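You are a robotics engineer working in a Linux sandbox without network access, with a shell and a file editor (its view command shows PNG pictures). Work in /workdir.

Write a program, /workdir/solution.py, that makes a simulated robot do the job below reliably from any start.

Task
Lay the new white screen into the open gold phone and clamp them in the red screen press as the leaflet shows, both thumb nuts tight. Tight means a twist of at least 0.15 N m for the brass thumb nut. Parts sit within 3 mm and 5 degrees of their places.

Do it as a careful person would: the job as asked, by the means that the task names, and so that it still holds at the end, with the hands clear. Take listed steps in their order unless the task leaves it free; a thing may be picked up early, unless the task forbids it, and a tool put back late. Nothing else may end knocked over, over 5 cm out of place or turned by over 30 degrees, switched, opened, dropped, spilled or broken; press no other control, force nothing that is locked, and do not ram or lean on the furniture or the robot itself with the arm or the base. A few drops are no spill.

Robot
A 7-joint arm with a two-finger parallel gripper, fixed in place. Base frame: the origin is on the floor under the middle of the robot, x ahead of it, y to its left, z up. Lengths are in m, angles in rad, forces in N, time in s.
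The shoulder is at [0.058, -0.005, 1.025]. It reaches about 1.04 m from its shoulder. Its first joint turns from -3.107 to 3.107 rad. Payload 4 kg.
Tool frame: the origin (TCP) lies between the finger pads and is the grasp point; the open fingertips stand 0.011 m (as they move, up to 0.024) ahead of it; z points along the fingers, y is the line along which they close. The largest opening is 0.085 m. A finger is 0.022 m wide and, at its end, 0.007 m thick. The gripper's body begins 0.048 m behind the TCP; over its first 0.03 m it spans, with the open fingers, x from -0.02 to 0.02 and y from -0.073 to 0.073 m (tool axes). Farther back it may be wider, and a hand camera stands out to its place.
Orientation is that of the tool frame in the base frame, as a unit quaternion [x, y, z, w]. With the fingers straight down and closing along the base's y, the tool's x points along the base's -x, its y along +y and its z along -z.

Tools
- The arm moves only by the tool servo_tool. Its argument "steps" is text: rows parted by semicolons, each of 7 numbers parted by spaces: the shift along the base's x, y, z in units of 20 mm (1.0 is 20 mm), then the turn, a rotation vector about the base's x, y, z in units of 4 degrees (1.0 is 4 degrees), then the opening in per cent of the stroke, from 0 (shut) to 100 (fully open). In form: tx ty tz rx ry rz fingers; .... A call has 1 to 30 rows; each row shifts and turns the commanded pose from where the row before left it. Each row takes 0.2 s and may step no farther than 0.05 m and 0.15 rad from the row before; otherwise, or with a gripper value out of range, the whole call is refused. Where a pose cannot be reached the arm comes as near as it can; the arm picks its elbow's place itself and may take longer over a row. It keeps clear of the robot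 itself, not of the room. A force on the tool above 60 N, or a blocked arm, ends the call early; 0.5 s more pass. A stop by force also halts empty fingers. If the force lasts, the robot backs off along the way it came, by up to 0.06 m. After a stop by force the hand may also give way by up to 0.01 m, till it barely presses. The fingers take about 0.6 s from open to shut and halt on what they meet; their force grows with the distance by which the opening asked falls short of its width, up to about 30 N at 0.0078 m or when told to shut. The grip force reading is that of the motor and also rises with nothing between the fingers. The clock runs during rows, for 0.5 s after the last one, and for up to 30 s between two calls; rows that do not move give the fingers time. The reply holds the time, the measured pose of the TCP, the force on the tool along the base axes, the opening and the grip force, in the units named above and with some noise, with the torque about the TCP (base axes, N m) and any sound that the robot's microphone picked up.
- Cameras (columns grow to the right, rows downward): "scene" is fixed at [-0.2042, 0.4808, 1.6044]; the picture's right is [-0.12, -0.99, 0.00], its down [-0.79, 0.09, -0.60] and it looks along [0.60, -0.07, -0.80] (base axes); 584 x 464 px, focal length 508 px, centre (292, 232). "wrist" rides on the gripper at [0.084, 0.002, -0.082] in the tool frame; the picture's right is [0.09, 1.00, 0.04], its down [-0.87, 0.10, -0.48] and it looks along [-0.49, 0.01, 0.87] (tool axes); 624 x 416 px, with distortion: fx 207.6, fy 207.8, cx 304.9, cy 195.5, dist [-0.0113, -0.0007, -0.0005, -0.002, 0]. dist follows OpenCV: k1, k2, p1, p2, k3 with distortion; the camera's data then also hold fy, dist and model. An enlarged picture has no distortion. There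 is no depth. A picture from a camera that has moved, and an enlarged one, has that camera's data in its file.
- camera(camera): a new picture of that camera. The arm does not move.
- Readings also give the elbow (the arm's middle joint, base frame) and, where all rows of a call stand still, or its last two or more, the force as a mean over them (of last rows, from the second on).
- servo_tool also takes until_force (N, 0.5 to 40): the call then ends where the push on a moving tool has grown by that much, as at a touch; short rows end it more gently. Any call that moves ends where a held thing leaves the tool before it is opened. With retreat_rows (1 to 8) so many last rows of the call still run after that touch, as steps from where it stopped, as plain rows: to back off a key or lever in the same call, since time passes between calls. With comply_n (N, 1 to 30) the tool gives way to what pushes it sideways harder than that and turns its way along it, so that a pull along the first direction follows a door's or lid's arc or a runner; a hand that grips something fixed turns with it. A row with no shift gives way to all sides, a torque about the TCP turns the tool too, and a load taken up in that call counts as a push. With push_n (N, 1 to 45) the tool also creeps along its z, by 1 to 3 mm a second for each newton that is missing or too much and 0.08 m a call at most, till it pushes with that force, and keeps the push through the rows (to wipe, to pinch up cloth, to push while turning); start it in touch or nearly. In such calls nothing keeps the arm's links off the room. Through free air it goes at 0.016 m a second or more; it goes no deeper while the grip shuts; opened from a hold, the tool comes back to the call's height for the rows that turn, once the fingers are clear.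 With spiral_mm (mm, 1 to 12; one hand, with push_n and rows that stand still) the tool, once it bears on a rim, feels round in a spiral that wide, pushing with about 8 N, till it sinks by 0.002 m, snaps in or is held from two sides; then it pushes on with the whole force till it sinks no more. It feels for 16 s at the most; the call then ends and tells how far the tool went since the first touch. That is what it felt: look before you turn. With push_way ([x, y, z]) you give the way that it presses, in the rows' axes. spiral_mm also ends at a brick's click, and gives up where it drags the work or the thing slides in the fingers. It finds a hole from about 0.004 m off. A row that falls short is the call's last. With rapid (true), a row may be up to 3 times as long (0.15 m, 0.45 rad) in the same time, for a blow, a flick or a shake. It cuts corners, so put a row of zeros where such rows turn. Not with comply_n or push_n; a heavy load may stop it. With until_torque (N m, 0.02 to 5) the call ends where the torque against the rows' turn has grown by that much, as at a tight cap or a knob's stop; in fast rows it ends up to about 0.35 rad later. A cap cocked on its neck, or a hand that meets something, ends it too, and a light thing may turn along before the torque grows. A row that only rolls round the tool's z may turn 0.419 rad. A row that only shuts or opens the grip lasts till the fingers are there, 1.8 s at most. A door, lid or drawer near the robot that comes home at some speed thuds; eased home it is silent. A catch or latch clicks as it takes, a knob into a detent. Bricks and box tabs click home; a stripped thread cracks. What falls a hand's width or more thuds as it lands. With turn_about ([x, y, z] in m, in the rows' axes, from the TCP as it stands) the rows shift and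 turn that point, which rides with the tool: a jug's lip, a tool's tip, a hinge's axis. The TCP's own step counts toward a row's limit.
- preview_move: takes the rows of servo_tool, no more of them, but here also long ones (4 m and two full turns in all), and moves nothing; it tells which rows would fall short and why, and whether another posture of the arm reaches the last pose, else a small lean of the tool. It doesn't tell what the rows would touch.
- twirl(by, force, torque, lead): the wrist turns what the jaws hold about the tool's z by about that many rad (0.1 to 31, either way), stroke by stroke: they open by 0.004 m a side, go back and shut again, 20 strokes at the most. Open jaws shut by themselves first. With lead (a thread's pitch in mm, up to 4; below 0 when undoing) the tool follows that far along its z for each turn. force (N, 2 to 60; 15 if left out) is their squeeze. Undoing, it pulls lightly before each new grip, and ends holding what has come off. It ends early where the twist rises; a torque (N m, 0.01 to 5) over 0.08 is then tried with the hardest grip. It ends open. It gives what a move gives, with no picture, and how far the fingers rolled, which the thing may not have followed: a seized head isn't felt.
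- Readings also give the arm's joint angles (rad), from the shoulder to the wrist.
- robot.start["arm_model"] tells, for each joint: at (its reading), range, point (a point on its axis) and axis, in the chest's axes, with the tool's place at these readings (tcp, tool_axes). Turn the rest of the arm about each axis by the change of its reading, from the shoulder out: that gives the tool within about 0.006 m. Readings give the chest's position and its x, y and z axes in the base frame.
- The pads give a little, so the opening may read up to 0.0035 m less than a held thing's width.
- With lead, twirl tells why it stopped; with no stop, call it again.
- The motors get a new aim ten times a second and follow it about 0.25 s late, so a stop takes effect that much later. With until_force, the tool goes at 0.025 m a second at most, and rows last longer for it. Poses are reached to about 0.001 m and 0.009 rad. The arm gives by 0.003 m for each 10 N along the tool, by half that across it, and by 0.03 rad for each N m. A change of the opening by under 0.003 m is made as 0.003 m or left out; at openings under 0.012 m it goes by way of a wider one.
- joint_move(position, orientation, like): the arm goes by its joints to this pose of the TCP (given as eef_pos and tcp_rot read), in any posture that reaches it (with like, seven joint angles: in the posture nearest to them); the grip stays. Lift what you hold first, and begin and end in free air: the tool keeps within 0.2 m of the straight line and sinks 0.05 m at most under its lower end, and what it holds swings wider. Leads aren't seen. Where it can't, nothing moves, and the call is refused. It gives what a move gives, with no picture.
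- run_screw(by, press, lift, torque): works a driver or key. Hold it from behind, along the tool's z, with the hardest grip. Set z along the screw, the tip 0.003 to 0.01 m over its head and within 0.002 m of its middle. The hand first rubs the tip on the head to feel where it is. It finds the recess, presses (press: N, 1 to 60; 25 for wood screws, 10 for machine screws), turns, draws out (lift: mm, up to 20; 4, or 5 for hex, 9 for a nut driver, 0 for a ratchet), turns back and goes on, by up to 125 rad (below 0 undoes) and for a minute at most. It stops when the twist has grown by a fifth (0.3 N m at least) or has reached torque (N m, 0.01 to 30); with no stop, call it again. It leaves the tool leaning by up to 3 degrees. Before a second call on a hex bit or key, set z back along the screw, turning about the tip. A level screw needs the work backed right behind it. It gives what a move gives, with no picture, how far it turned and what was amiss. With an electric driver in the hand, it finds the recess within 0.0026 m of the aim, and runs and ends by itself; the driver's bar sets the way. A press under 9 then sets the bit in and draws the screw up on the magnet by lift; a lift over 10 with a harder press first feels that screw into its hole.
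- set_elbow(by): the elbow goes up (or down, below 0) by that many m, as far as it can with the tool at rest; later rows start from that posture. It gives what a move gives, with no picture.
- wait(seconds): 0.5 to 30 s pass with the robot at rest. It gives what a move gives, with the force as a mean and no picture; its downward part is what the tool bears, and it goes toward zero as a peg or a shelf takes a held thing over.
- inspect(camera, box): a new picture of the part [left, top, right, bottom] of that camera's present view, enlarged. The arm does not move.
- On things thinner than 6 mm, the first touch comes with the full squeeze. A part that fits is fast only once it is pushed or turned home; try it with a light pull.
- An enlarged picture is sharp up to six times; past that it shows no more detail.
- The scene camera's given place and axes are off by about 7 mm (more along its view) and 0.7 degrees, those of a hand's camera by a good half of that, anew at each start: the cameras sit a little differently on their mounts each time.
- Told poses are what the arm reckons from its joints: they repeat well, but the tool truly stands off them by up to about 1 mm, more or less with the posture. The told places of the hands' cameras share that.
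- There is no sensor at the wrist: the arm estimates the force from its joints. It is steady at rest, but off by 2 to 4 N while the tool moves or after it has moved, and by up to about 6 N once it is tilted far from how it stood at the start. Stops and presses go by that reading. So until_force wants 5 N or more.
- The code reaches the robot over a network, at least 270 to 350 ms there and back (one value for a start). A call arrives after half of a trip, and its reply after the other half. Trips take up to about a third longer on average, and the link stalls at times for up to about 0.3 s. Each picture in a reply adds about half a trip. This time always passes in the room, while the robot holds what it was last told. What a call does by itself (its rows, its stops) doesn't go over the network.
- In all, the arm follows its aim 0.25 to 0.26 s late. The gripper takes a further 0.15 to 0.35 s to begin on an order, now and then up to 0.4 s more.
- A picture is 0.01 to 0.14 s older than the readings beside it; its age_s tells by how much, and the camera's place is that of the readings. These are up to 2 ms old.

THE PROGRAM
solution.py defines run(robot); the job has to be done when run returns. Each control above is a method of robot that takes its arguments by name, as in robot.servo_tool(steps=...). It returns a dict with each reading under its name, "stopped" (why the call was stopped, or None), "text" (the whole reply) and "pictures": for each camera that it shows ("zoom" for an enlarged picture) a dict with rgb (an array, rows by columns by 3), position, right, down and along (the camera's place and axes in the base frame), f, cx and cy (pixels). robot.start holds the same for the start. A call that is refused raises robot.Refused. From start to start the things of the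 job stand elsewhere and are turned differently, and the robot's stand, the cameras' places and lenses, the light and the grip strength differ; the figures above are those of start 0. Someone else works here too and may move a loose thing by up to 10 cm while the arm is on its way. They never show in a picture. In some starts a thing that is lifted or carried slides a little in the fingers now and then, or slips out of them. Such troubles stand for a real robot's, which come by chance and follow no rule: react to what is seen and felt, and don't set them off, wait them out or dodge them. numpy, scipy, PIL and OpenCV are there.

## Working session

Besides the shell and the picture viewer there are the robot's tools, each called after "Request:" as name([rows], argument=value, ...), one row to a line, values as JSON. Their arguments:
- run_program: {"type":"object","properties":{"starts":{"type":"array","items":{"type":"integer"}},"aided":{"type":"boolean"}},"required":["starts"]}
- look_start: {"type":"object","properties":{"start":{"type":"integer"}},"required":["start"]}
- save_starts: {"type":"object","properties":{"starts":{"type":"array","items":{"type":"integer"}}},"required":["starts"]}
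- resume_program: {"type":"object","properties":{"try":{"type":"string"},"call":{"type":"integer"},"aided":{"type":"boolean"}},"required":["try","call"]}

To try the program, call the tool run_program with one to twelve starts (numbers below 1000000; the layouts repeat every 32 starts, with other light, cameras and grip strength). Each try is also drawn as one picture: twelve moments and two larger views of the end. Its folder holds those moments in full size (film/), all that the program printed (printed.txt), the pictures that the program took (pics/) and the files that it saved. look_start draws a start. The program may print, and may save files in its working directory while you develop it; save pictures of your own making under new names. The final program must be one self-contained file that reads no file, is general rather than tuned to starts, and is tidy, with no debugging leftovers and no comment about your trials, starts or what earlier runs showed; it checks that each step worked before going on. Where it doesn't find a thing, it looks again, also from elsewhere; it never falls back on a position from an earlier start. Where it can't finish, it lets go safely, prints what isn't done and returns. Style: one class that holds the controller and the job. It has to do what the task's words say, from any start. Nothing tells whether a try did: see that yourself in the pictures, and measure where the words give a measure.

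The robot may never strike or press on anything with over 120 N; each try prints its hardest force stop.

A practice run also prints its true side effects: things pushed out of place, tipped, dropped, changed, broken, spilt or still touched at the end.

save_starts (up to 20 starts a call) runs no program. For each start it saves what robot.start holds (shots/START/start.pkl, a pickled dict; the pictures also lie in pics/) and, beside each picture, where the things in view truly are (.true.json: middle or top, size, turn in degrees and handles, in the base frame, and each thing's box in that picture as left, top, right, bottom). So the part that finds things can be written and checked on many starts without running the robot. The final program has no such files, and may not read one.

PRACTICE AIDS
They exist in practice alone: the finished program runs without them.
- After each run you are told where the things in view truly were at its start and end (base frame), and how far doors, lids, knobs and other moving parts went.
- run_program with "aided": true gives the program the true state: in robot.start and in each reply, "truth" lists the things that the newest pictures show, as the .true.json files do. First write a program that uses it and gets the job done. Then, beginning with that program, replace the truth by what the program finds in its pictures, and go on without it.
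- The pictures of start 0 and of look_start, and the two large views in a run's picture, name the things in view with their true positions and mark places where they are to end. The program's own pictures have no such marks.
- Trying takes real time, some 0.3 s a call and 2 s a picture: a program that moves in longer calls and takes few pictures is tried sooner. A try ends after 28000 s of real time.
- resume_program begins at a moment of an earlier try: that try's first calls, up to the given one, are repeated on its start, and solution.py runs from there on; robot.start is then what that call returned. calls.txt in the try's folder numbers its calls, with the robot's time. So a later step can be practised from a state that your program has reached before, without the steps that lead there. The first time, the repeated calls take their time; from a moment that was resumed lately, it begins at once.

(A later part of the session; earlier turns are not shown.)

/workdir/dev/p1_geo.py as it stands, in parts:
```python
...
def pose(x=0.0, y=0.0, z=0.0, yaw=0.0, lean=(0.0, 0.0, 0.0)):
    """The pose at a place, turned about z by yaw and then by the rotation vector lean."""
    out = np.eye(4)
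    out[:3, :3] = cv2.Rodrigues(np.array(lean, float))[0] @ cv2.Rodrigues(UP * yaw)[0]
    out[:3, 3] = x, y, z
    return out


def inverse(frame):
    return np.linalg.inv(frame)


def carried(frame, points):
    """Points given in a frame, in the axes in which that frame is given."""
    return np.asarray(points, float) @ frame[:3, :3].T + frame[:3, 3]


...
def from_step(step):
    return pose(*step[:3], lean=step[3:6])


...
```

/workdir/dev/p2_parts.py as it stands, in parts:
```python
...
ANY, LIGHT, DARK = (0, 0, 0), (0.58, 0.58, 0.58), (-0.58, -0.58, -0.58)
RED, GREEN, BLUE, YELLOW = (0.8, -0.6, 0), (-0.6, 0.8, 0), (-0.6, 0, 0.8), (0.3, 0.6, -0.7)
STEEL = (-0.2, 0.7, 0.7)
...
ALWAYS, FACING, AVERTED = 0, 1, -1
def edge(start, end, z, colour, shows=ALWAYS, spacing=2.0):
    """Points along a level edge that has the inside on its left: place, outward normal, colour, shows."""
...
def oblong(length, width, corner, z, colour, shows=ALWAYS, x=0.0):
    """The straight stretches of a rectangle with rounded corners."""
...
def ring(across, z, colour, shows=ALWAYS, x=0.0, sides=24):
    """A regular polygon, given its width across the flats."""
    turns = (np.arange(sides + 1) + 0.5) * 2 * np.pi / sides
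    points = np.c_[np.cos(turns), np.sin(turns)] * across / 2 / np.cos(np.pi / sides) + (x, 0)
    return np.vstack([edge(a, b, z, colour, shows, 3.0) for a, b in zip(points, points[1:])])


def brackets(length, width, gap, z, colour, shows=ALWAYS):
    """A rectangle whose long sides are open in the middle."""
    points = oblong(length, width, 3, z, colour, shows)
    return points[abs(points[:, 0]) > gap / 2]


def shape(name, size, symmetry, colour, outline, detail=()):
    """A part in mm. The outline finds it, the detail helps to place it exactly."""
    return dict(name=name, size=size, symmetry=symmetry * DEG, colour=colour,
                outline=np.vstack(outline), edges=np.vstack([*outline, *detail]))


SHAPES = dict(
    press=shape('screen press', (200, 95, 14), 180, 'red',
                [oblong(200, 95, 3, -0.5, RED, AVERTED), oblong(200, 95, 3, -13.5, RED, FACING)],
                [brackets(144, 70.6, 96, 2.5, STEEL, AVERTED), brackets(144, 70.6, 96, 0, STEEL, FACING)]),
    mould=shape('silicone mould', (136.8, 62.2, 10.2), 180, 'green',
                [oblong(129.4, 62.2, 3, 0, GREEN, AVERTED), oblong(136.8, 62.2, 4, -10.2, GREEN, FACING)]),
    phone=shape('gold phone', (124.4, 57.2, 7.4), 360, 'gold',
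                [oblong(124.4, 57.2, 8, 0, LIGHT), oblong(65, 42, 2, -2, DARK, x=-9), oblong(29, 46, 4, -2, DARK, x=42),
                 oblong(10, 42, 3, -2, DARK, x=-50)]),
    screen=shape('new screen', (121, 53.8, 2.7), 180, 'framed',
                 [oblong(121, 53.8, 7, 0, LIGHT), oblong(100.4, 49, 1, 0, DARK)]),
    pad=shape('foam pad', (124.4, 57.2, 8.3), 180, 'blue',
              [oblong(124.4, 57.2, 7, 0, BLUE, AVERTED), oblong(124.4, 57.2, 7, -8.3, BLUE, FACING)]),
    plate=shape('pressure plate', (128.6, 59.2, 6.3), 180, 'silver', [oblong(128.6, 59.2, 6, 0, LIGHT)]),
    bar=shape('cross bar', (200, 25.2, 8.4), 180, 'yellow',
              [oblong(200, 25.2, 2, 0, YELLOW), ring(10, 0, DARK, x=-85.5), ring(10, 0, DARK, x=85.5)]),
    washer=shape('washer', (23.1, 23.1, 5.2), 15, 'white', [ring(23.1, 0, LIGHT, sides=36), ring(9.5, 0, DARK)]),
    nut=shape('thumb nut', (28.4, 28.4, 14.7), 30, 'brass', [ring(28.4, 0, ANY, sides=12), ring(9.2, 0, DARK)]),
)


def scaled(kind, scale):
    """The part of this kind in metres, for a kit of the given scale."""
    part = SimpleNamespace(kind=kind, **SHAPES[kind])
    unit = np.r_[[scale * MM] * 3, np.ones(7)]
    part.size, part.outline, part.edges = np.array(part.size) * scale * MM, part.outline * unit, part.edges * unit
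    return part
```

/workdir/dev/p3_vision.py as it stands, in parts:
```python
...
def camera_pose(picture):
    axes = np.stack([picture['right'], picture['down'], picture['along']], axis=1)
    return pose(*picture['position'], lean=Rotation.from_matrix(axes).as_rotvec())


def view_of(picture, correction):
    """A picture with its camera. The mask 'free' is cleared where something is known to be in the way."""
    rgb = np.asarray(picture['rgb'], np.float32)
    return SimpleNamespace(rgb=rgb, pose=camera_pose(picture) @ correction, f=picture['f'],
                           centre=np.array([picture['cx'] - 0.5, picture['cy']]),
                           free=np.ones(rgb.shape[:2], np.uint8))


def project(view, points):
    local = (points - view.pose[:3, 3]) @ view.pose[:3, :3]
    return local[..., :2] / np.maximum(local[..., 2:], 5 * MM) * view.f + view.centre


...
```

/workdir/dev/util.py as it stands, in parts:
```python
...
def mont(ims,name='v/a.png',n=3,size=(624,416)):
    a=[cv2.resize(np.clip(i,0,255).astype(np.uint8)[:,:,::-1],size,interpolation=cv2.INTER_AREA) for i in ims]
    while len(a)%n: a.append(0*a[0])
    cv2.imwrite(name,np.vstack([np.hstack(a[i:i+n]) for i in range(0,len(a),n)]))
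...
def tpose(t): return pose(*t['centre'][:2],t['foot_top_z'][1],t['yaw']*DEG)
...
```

View /workdir/start0/pics/000_scene.png

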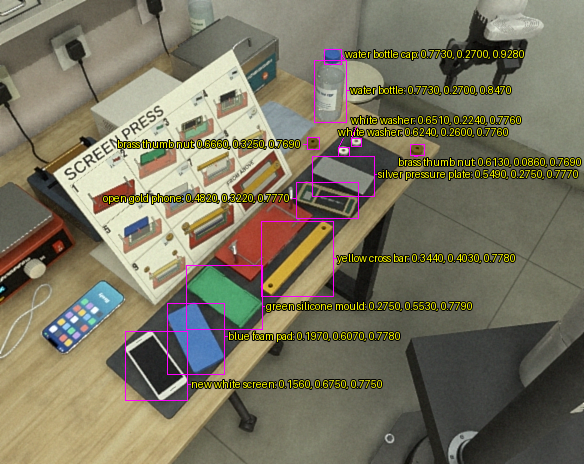

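```bash
cd /workdir && cat > /tmp/a.py <<'E'
import sys; sys.path.insert(0,'dev')
from util import *
L=pickle.load(open('runs/006_start4/log.pkl','rb'))
print([l['tag'] for l in L])
mont([l['pic']['rgb'] for l in L if 'pic' in l][:20],n=4,size=(480,320))
st=L[-1]['start']; print({k:(v if k not in('pictures','text','truth','arm_model') else '') for k,v in st.items()}); print(st['arm_model']); print({k:v for k,v in st['pictures']['wrist'].items() if k!='rgb'}); print(st['truth'][0])
E
python3 /tmp/a.py; cat runs/006_start4/calls.txt | head -30
```

```text
['full', 'c', 'c', 'c', 'c', 'c', 'c', 'touch', 's', 's', 's', 's', 'brass thumb nut', 'white washer', 'brass thumb nut', 'white washer', 'open gold phone', 'blue foam pad', 'yellow cross bar', 'green silicone mould', 'silver pressure plate', 'new white screen', 'start']
{'stopped': None, 'text': '', 'clock': 0.0, 'eef_pos': [0.4469, 0.1072, 1.1183], 'tcp_rot': [0.0, 1.0, 0.0, 0.0], 'wrist_force': [0.0, 0.0, 0.0], 'moment': [0.0, 0.0, 0.0], 'width': 0.0851, 'grip_force': 0.0, 'joint angles': [-0.525, 0.456, -1.283, 1.363, 0.436, 1.634, 2.443], 'elbow': [0.211, -0.0991, 1.4051], 'chest position': [0.0001, -0.0002, 1.0249], 'chest axes': [[1.0, -0.0004, 0.0], [0.0004, 1.0, 0.0], [0.0, 0.0, 1.0]], 'truth': '', 'pictures': '', 'arm_model': ''}
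{'at': [-0.52482, 0.45623, -1.28299, 1.36293, 0.43686, 1.63398, 2.44364], 'range': [[-3.05433, 3.05433], [-2.19911, 2.19911], [-3.05433, 3.05433], [0.03491, 2.53073], [-3.05433, 3.05433], [-2.04204, 2.04204], [-3.05433, 3.05433]], 'point': [[0.06, 0.0, -0.1284], [0.0573, -0.0047, 0.0], [0.1343, -0.0566, 0.1889], [0.2107, -0.0987, 0.3804], [0.3662, 0.0393, 0.3962], [0.4471, 0.1074, 0.4029], [0.4469, 0.1075, 0.2354]], 'axis': [[0.0, 0.0, 1.0], [0.5011, 0.8654, 0.0], [-0.3813, 0.2208, -0.8977], [-0.6027, 0.677, 0.4225], [-0.7646, -0.6414, -0.0629], [-0.6427, 0.7661, 0.0002], [0.0003, 0.0, 1.0]], 'slides': [False, False, False, False, False, False, False], 'tcp': [0.4469, 0.1075, 0.0934], 'tool_axes': [[-1.0, -0.0001, 0.0003], [-0.0001, 1.0, 0.0], [-0.0003, 0.0, -1.0]]}
{'position': array([0.36, 0.1 , 1.2 ]), 'right': array([-0.09,  0.99, -0.05]), 'down': array([0.92, 0.1 , 0.38]), 'along': array([ 0.38, -0.02, -0.93]), 'f': 179.6, 'cx': 306.4, 'cy': 215.1, 'fy': 179.0, 'dist': array([ 0., -0.,  0.,  0.,  0.]), 'model': 'radial', 'age_s': 0.111}
{'name': 'green silicone mould', 'centre': [0.359, 0.429, 0.787], 'size': [0.123, 0.056, 0.009], 'yaw': 47.0, 'tilt': 0, 'foot_top_z': [0.782, 0.791]}
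1 1.9 s servo_tool
2 2.3 s camera
3 3.7 s servo_tool
4 4.1 s inspect
5 7.6 s servo_tool
6 8.1 s inspect
7 11.6 s servo_tool
8 11.9 s inspect
9 13.5 s servo_tool
10 14.0 s inspect
11 15.6 s servo_tool
12 18.9 s servo_tool
13 22.2 s servo_tool
14 22.6 s inspect
15 24.1 s servo_tool
16 24.5 s inspect
17 25.7 s servo_tool
18 26.8 s servo_tool
19 27.9 s servo_tool
20 29.0 s servo_tool
21 30.2 s servo_tool
22 31.2 s servo_tool
23 32.3 s servo_tool
24 33.4 s servo_tool
25 34.6 s servo_tool
26 36.2 s servo_tool
27 39.1 s servo_tool
28 40.8 s servo_tool
29 44.1 s servo_tool
30 44.5 s inspect
```

View /workdir/v/a.png

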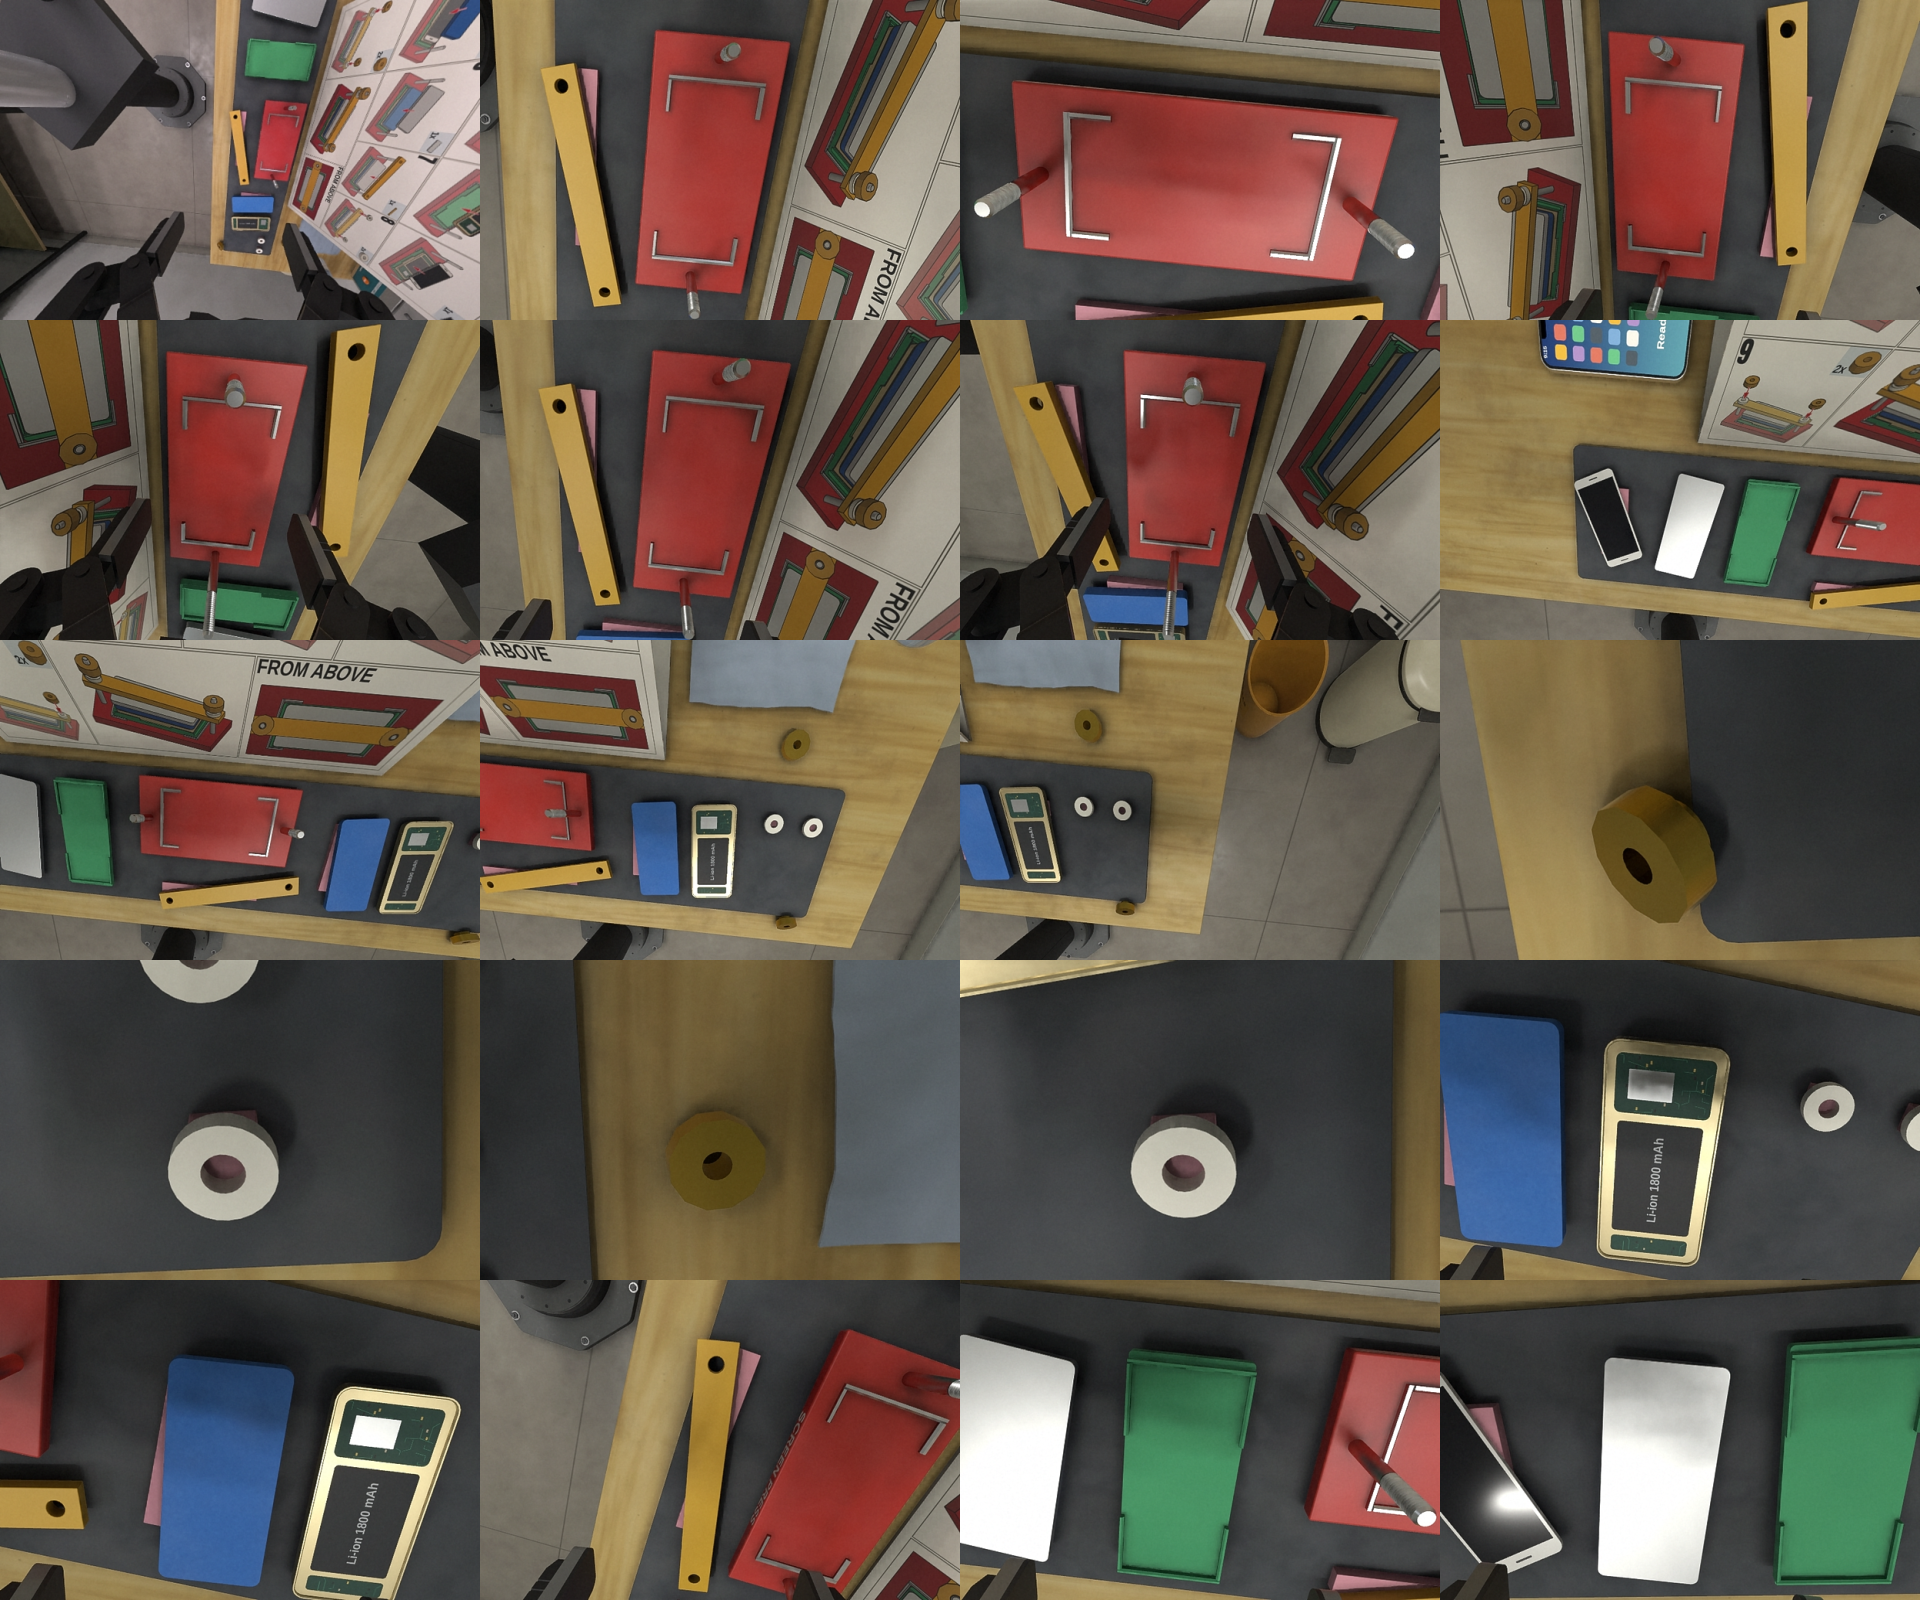

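```bash
cd /workdir && cat > /tmp/a.py <<'E'
import sys; sys.path.insert(0,'dev')
from util import *
C=pickle.load(open('dev/cal.pkl','rb')); ims=[]
for kind in ('phone','mould'):
  for s in (5,13,16,24):
    L=pickle.load(open(f'runs/006_start{s}/log.pkl','rb')); x,z=C[s]
    l=[l for l in L if l['tag'].endswith(kind)][0]
    v=view_of(l['pic'],from_step(x[:6])); c=project(v,tpose(l['t'])[:3,3])
    im=v.rgb[:,int(c[0])-115:int(c[0])+115]; ims.append(im*min(3,240/np.percentile(im,99)))
mont(ims,n=4,size=(460,828))
E
python3 /tmp/a.py
```

```text
(no output)
```

View /workdir/v/a.png

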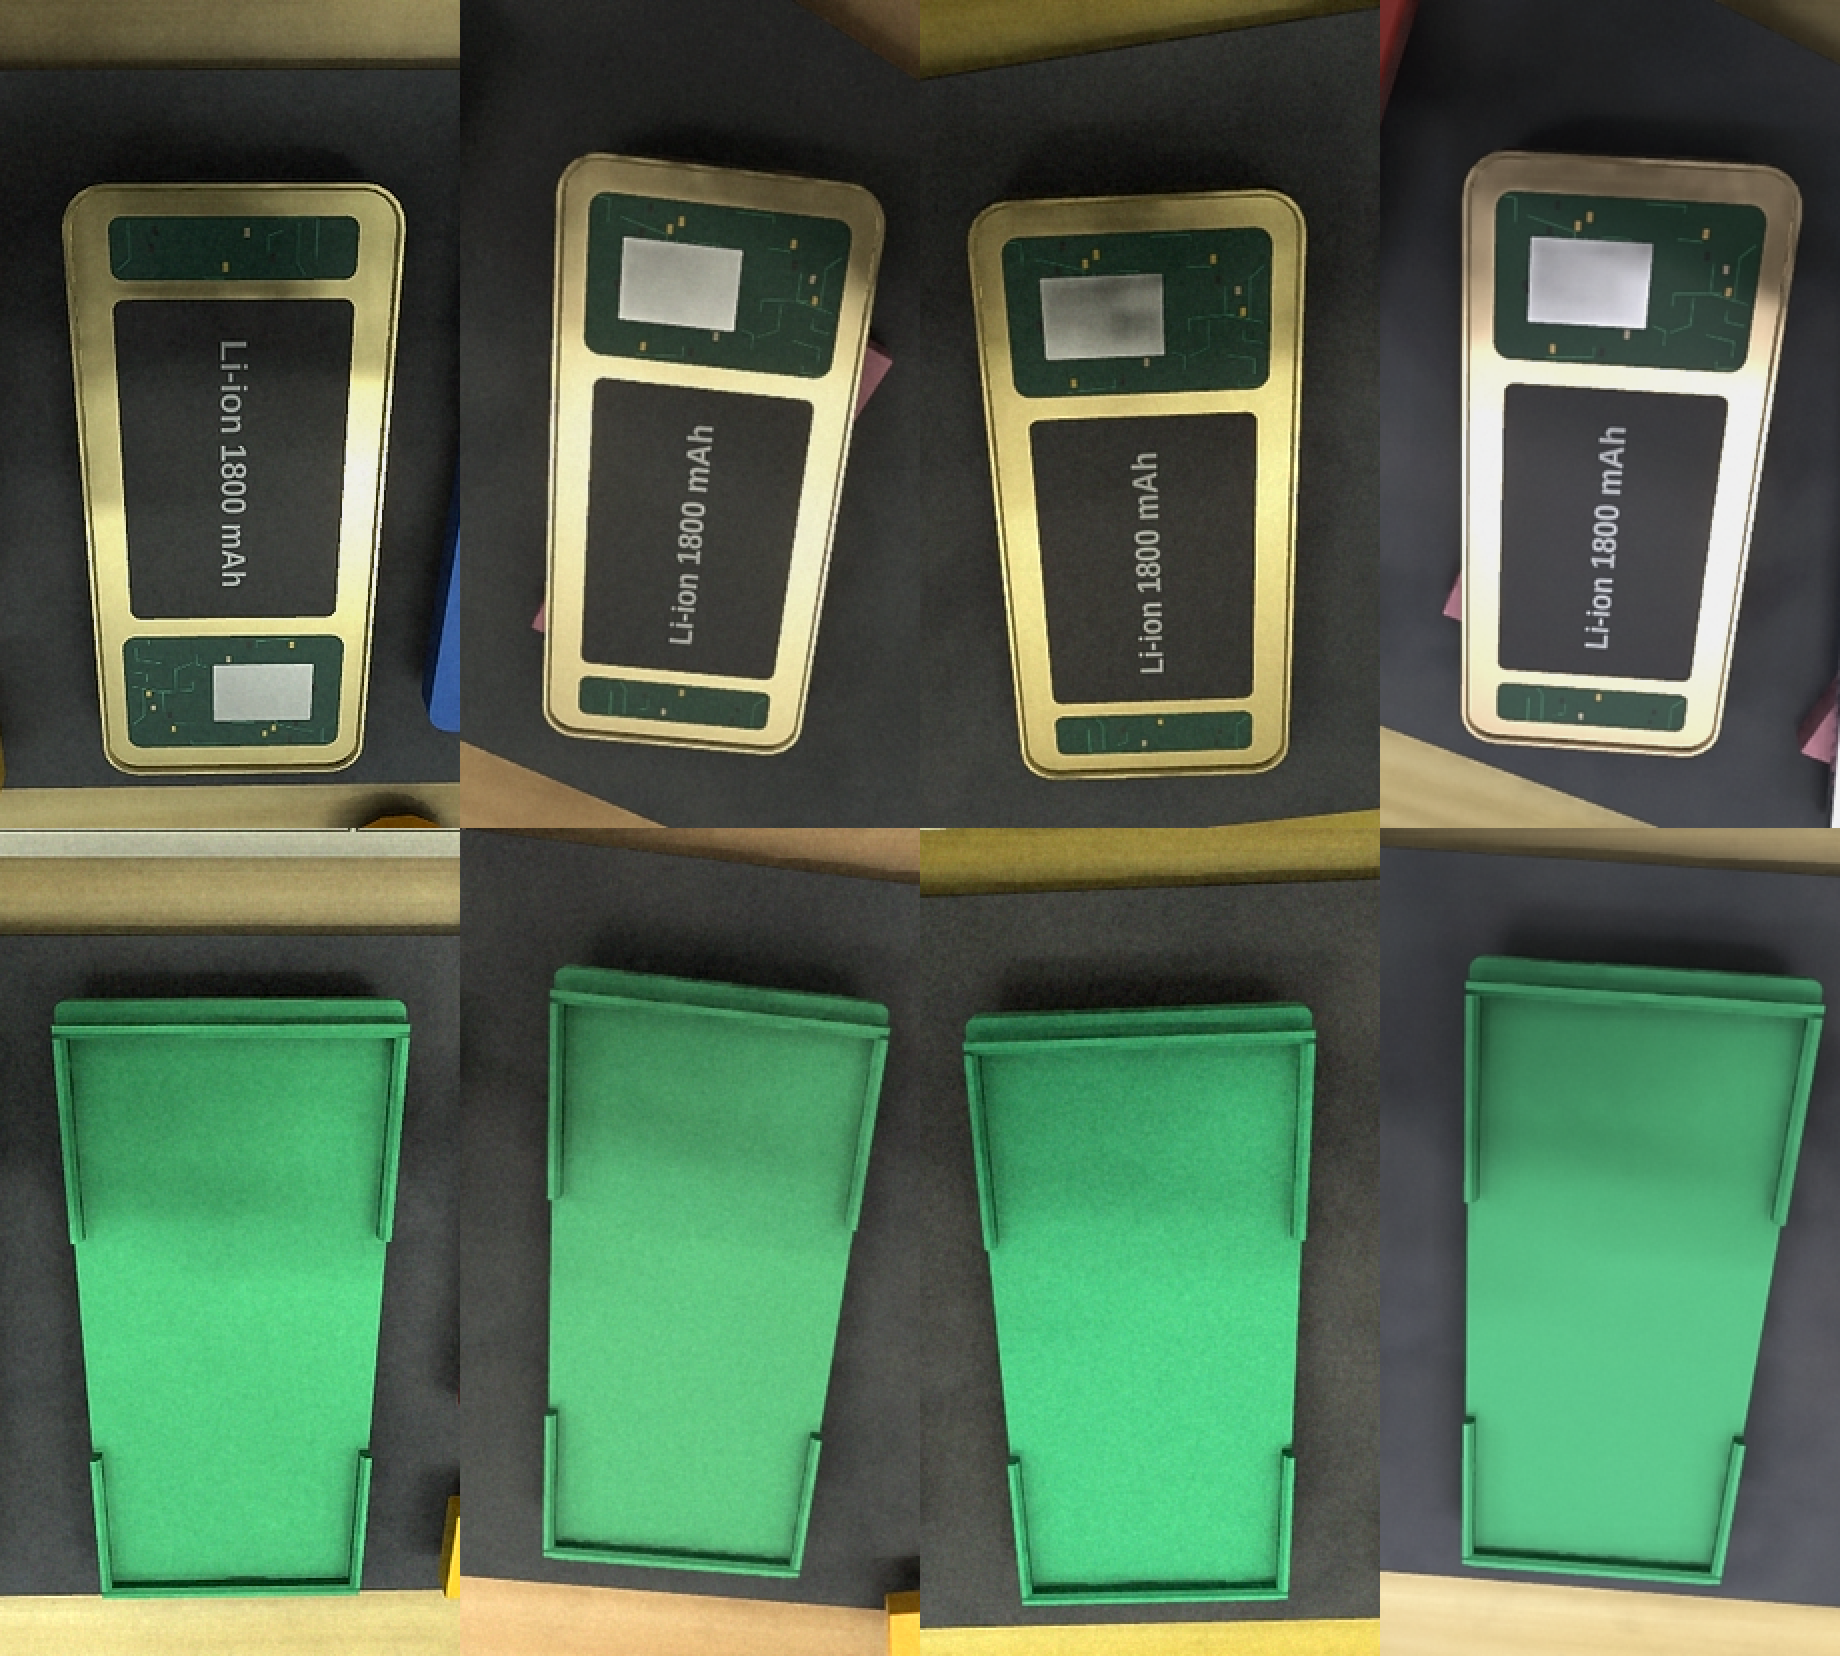

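```bash
cd /workdir && python3 - <<'E'
s=open('dev/p2_parts.py').read()
a=s.index('def brackets'); b=s.index('def shape(')
s=s[:a]+'''def brackets(length, width, gap, z, colour, shows=ALWAYS):
    """A rectangle whose long sides are open in the middle."""
    points = oblong(length, width, 4, z, colour, shows)
    return points[abs(points[:, 0]) > gap / 2]


def hollow(points):
    """The same edge as the rim of a hole or a pocket."""
    return points * (1, 1, 1, -1, -1, -1, 1, 1, 1, 1)


'''+s[b:]
a=s.index('SHAPES = dict('); b=s.index('def scaled')
s=s[:a]+'''SHAPES = dict(
    press=shape('screen press', (200, 94.6, 14), 180, 'red',
                [oblong(200, 94.6, 3, -0.3, RED, AVERTED), oblong(200, 94.6, 3, -9.5, RED, FACING)],
                [brackets(144.55, 69.8, 100, 3.8, STEEL), hollow(brackets(138, 63.5, 100, 2.3, STEEL, FACING)),
                 hollow(brackets(140.3, 65.4, 100, 3.7, STEEL, AVERTED)),
                 ring(6.3, 64, LIGHT, x=-86.3), ring(6.3, 64, LIGHT, x=86.3)]),
    mould=shape('silicone mould', (136.8, 62.2, 10.2), 180, 'green',
                [brackets(129.4, 62.2, 52, 0, GREEN, AVERTED), oblong(136.8, 62.2, 4, -7, GREEN, FACING),
                 edge((-20, -31.1), (20, -31.1), -4, GREEN, AVERTED), edge((20, 31.1), (-20, 31.1), -4, GREEN, AVERTED)]),
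    phone=shape('gold phone', (124.4, 57.2, 7.4), 360, 'gold',
                [edge((-54, -28.6), (54, -28.6), -0.5, ANY), edge((54, 28.6), (-54, 28.6), -0.5, ANY),
                 oblong(65, 42, 2, -1, DARK, x=-9), oblong(29, 46, 4, -1, DARK, x=42),
                 oblong(10, 42, 3, -1, DARK, x=-50)]),
    screen=shape('new screen', (120.8, 53.6, 2.7), 180, 'framed',
                 [oblong(120.8, 53.6, 7, 0, LIGHT), oblong(100.6, 49.2, 1, 0, DARK)]),
    pad=shape('foam pad', (124.5, 57, 8.3), 180, 'blue',
              [oblong(124.5, 57, 7, 0, BLUE, AVERTED), oblong(124.5, 57, 7, -8.3, BLUE, FACING)]),
    plate=shape('pressure plate', (128.7, 59, 6.3), 180, 'silver', [oblong(128.7, 59, 6, 0, LIGHT)]),
    bar=shape('cross bar', (199.6, 25.2, 8.4), 180, 'yellow',
              [oblong(199.6, 25.2, 2, 0, YELLOW), ring(9.65, 0, DARK, x=-86.3), ring(9.65, 0, DARK, x=86.3)]),
    washer=shape('washer', (23.1, 23.1, 5.2), 15, 'white', [ring(23.1, 0, LIGHT, sides=36), ring(9.5, 0, DARK)]),
    nut=shape('thumb nut', (28.4, 28.4, 14.7), 30, 'brass', [ring(28.4, 0, ANY, sides=12), ring(9, 0, DARK)]),
)


'''+s[b:]
open('dev/p2_parts.py','w').write(s)
E
python3 dev/t3.py
```

```text
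mould foot z [-7.45 -5.6  -6.88 -5.93 -5.88 -7.56 -6.75] q [0.99 0.99 1.   1.   0.99 1.   1.  ] yaw [ 0.05 -0.35 -0.4 ]
     x-64.7z0.0s-1: 0.02±0.07; x68.4z-7.0s1: 0.01±0.02; y31.1z-4.0s-1: -0.06±0.06; y31.1z0.0s-1: 0.01±0.06
phone foot z [-6.94 -5.57 -5.7  -5.04 -7.23 -5.83] q [0.92 1.   0.92 0.92 0.98 0.97] yaw [-0.32 -0.18  0.31]
     x-41.5z-1.0s0: 0.02±0.04; x-45.0z-1.0s0: 0.12±0.06; x-55.0z-1.0s0: 0.15±0.05; x23.5z-1.0s0: -0.33±0.08; x27.5z-1.0s0: -0.02±0.03; x56.5z-1.0s0: 0.18±0.07; y21.0z-1.0s0: -0.15±0.05; y23.0z-1.0s0: -0.04±0.03; y28.6z-0.5s0: -0.01±0.02
screen foot z [-7.01 -5.49 -7.01 -5.8  -5.78 -7.44 -6.1 ] q [0.94 0.94 0.98 0.96 0.99 1.   0.94] yaw [ 0.01 -0.46  0.29]
     x-50.3z0.0s0: -0.04±0.04; x-60.4z0.0s0: 0.02±0.10; x50.3z0.0s0: 0.06±0.09; x60.4z0.0s0: -0.02±0.09; y24.6z0.0s0: -0.01±0.04; y26.8z0.0s0: -0.01±0.04
pad foot z [-7.89 -6.59 -8.3  -7.28 -7.06 -8.15 -6.93] q [1.   1.   0.99 1.   1.   1.   1.  ] yaw [ 0.18 -0.53 -0.08]
     x-62.2z-8.3s1: 0.01±0.04; x-62.2z0.0s-1: -0.03±0.04; x62.2z-8.3s1: -0.00±0.02; x62.2z0.0s-1: 0.00±0.09; y28.5z0.0s-1: -0.01±0.08
plate foot z [-7.62 -6.72 -7.85 -6.56 -6.95 -8.49 -6.92] q [1. 1. 1. 1. 1. 1. 1.] yaw [-0.09  0.25  0.35]
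     x-64.3z0.0s0: 0.00±0.02; x64.3z0.0s0: 0.01±0.03; y29.5z0.0s0: -0.01±0.03
bar foot z [-6.45 -6.39 -7.41 -5.99 -6.02 -7.82 -6.7 ] q [0.94 0.98 1.   1.   1.   1.   1.  ] yaw [ 0.05 -0.32 -0.42]
     ring c-0.6 x-80 s0 x+: 0.13±0.11; ring c-0.6 x-80 s0 x-: -0.03±0.11; ring c-0.6 x-80 s0 y: 0.01±0.08; ring c-0.6 x80 s0 x+: 0.00±0.22; ring c-0.6 x80 s0 x-: 0.12±0.07; ring c-0.6 x80 s0 y: 0.05±0.11; x-99.8z0.0s0: 0.04±0.02; x99.8z0.0s0: 0.01±0.04; y12.6z0.0s0: 0.03±0.06
washer foot z [-6.4  -6.75 -5.51 -5.6  -6.75 -6.53 -5.68 -5.54 -5.4  -5.58 -7.14 -7.12 -6.18 -6.17] q [1. 1. 1. 1. 1. 1. 1. 1. 1. 1. 1. 1. 1. 1.] yaw [-0. -0. -0.]
     ring c-0.6 x0 s0 x+: -0.01±0.02; ring c-0.6 x0 s0 x-: -0.01±0.02; ring c-0.6 x0 s0 y: -0.02±0.02; ring c0.6 x0 s0 x+: 0.01±0.01; ring c0.6 x0 s0 x-: 0.00±0.01; ring c0.6 x0 s0 y: 0.00±0.01
nut foot z [-18.61 -18.72 -19.13 -18.25 -19.18 -19.24 -20.01 -19.85 -18.6  -18.44 -19.42 -12.97] q [1.   1.   0.98 1.   1.   1.   1.   1.   1.   1.   1.   1.  ] yaw [14.94 14.82 14.95]
     ring c-0.6 x0 s0 x+: -0.01±0.03; ring c-0.6 x0 s0 x-: -0.01±0.03; ring c-0.6 x0 s0 y: -0.01±0.03; ring c0.0 x0 s0 x+: 0.00±0.01; ring c0.0 x0 s0 x-: 0.00±0.01; ring c0.0 x0 s0 y: 0.00±0.00
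```

```bash
cd /workdir && cat > /tmp/a.py <<'E'
import sys,json,collections; sys.path.insert(0,'dev')
from util import *
N=collections.defaultdict(list)
for s in range(32):
    T=json.load(open(f'shots/{s}/pics/000_scene.true.json'))['things']
    st=pickle.load(open(f'shots/{s}/start.pkl','rb'))
    P=[t for t in T if t['name']=='red screen press']
    if not P: print('no press',s); continue
    P=P[0]; F=pose(*P['centre'][:2],P['foot_top_z'][0],P['yaw']*DEG)
    if F[:2,1]@F[:2,3]<0: F=F@pose(yaw=np.pi)
    for t in T:
        if 'centre' in t: N[t['name']].append([*carried(inverse(F),t['centre']),*t['size']])
    N['tcp'].append([*carried(inverse(F),st['eef_pos']),0,0,0])
    tool=pose(*st['eef_pos'],lean=Rotation.from_quat(st['tcp_rot']).as_rotvec())
    N['cam'].append([*(inverse(tool)@camera_pose(st['pictures']['wrist']))[:3,3],0,0,0])
for n,a in N.items():
    a=np.array(a)*1e3; print(n,len(a),a.min(0).round(),a.max(0).round())
E
python3 /tmp/a.py
```

```text
no press 0
no press 1
no press 2
no press 3
no press 5Traceback (most recent call last):
  File "/tmp/a.py", line 12, in <module>
    if 'centre' in t: N[t['name']].append([*carried(inverse(F),t['centre']),*t['size']])
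                                                                             ~^^^^^^^^
KeyError: 'size'
```

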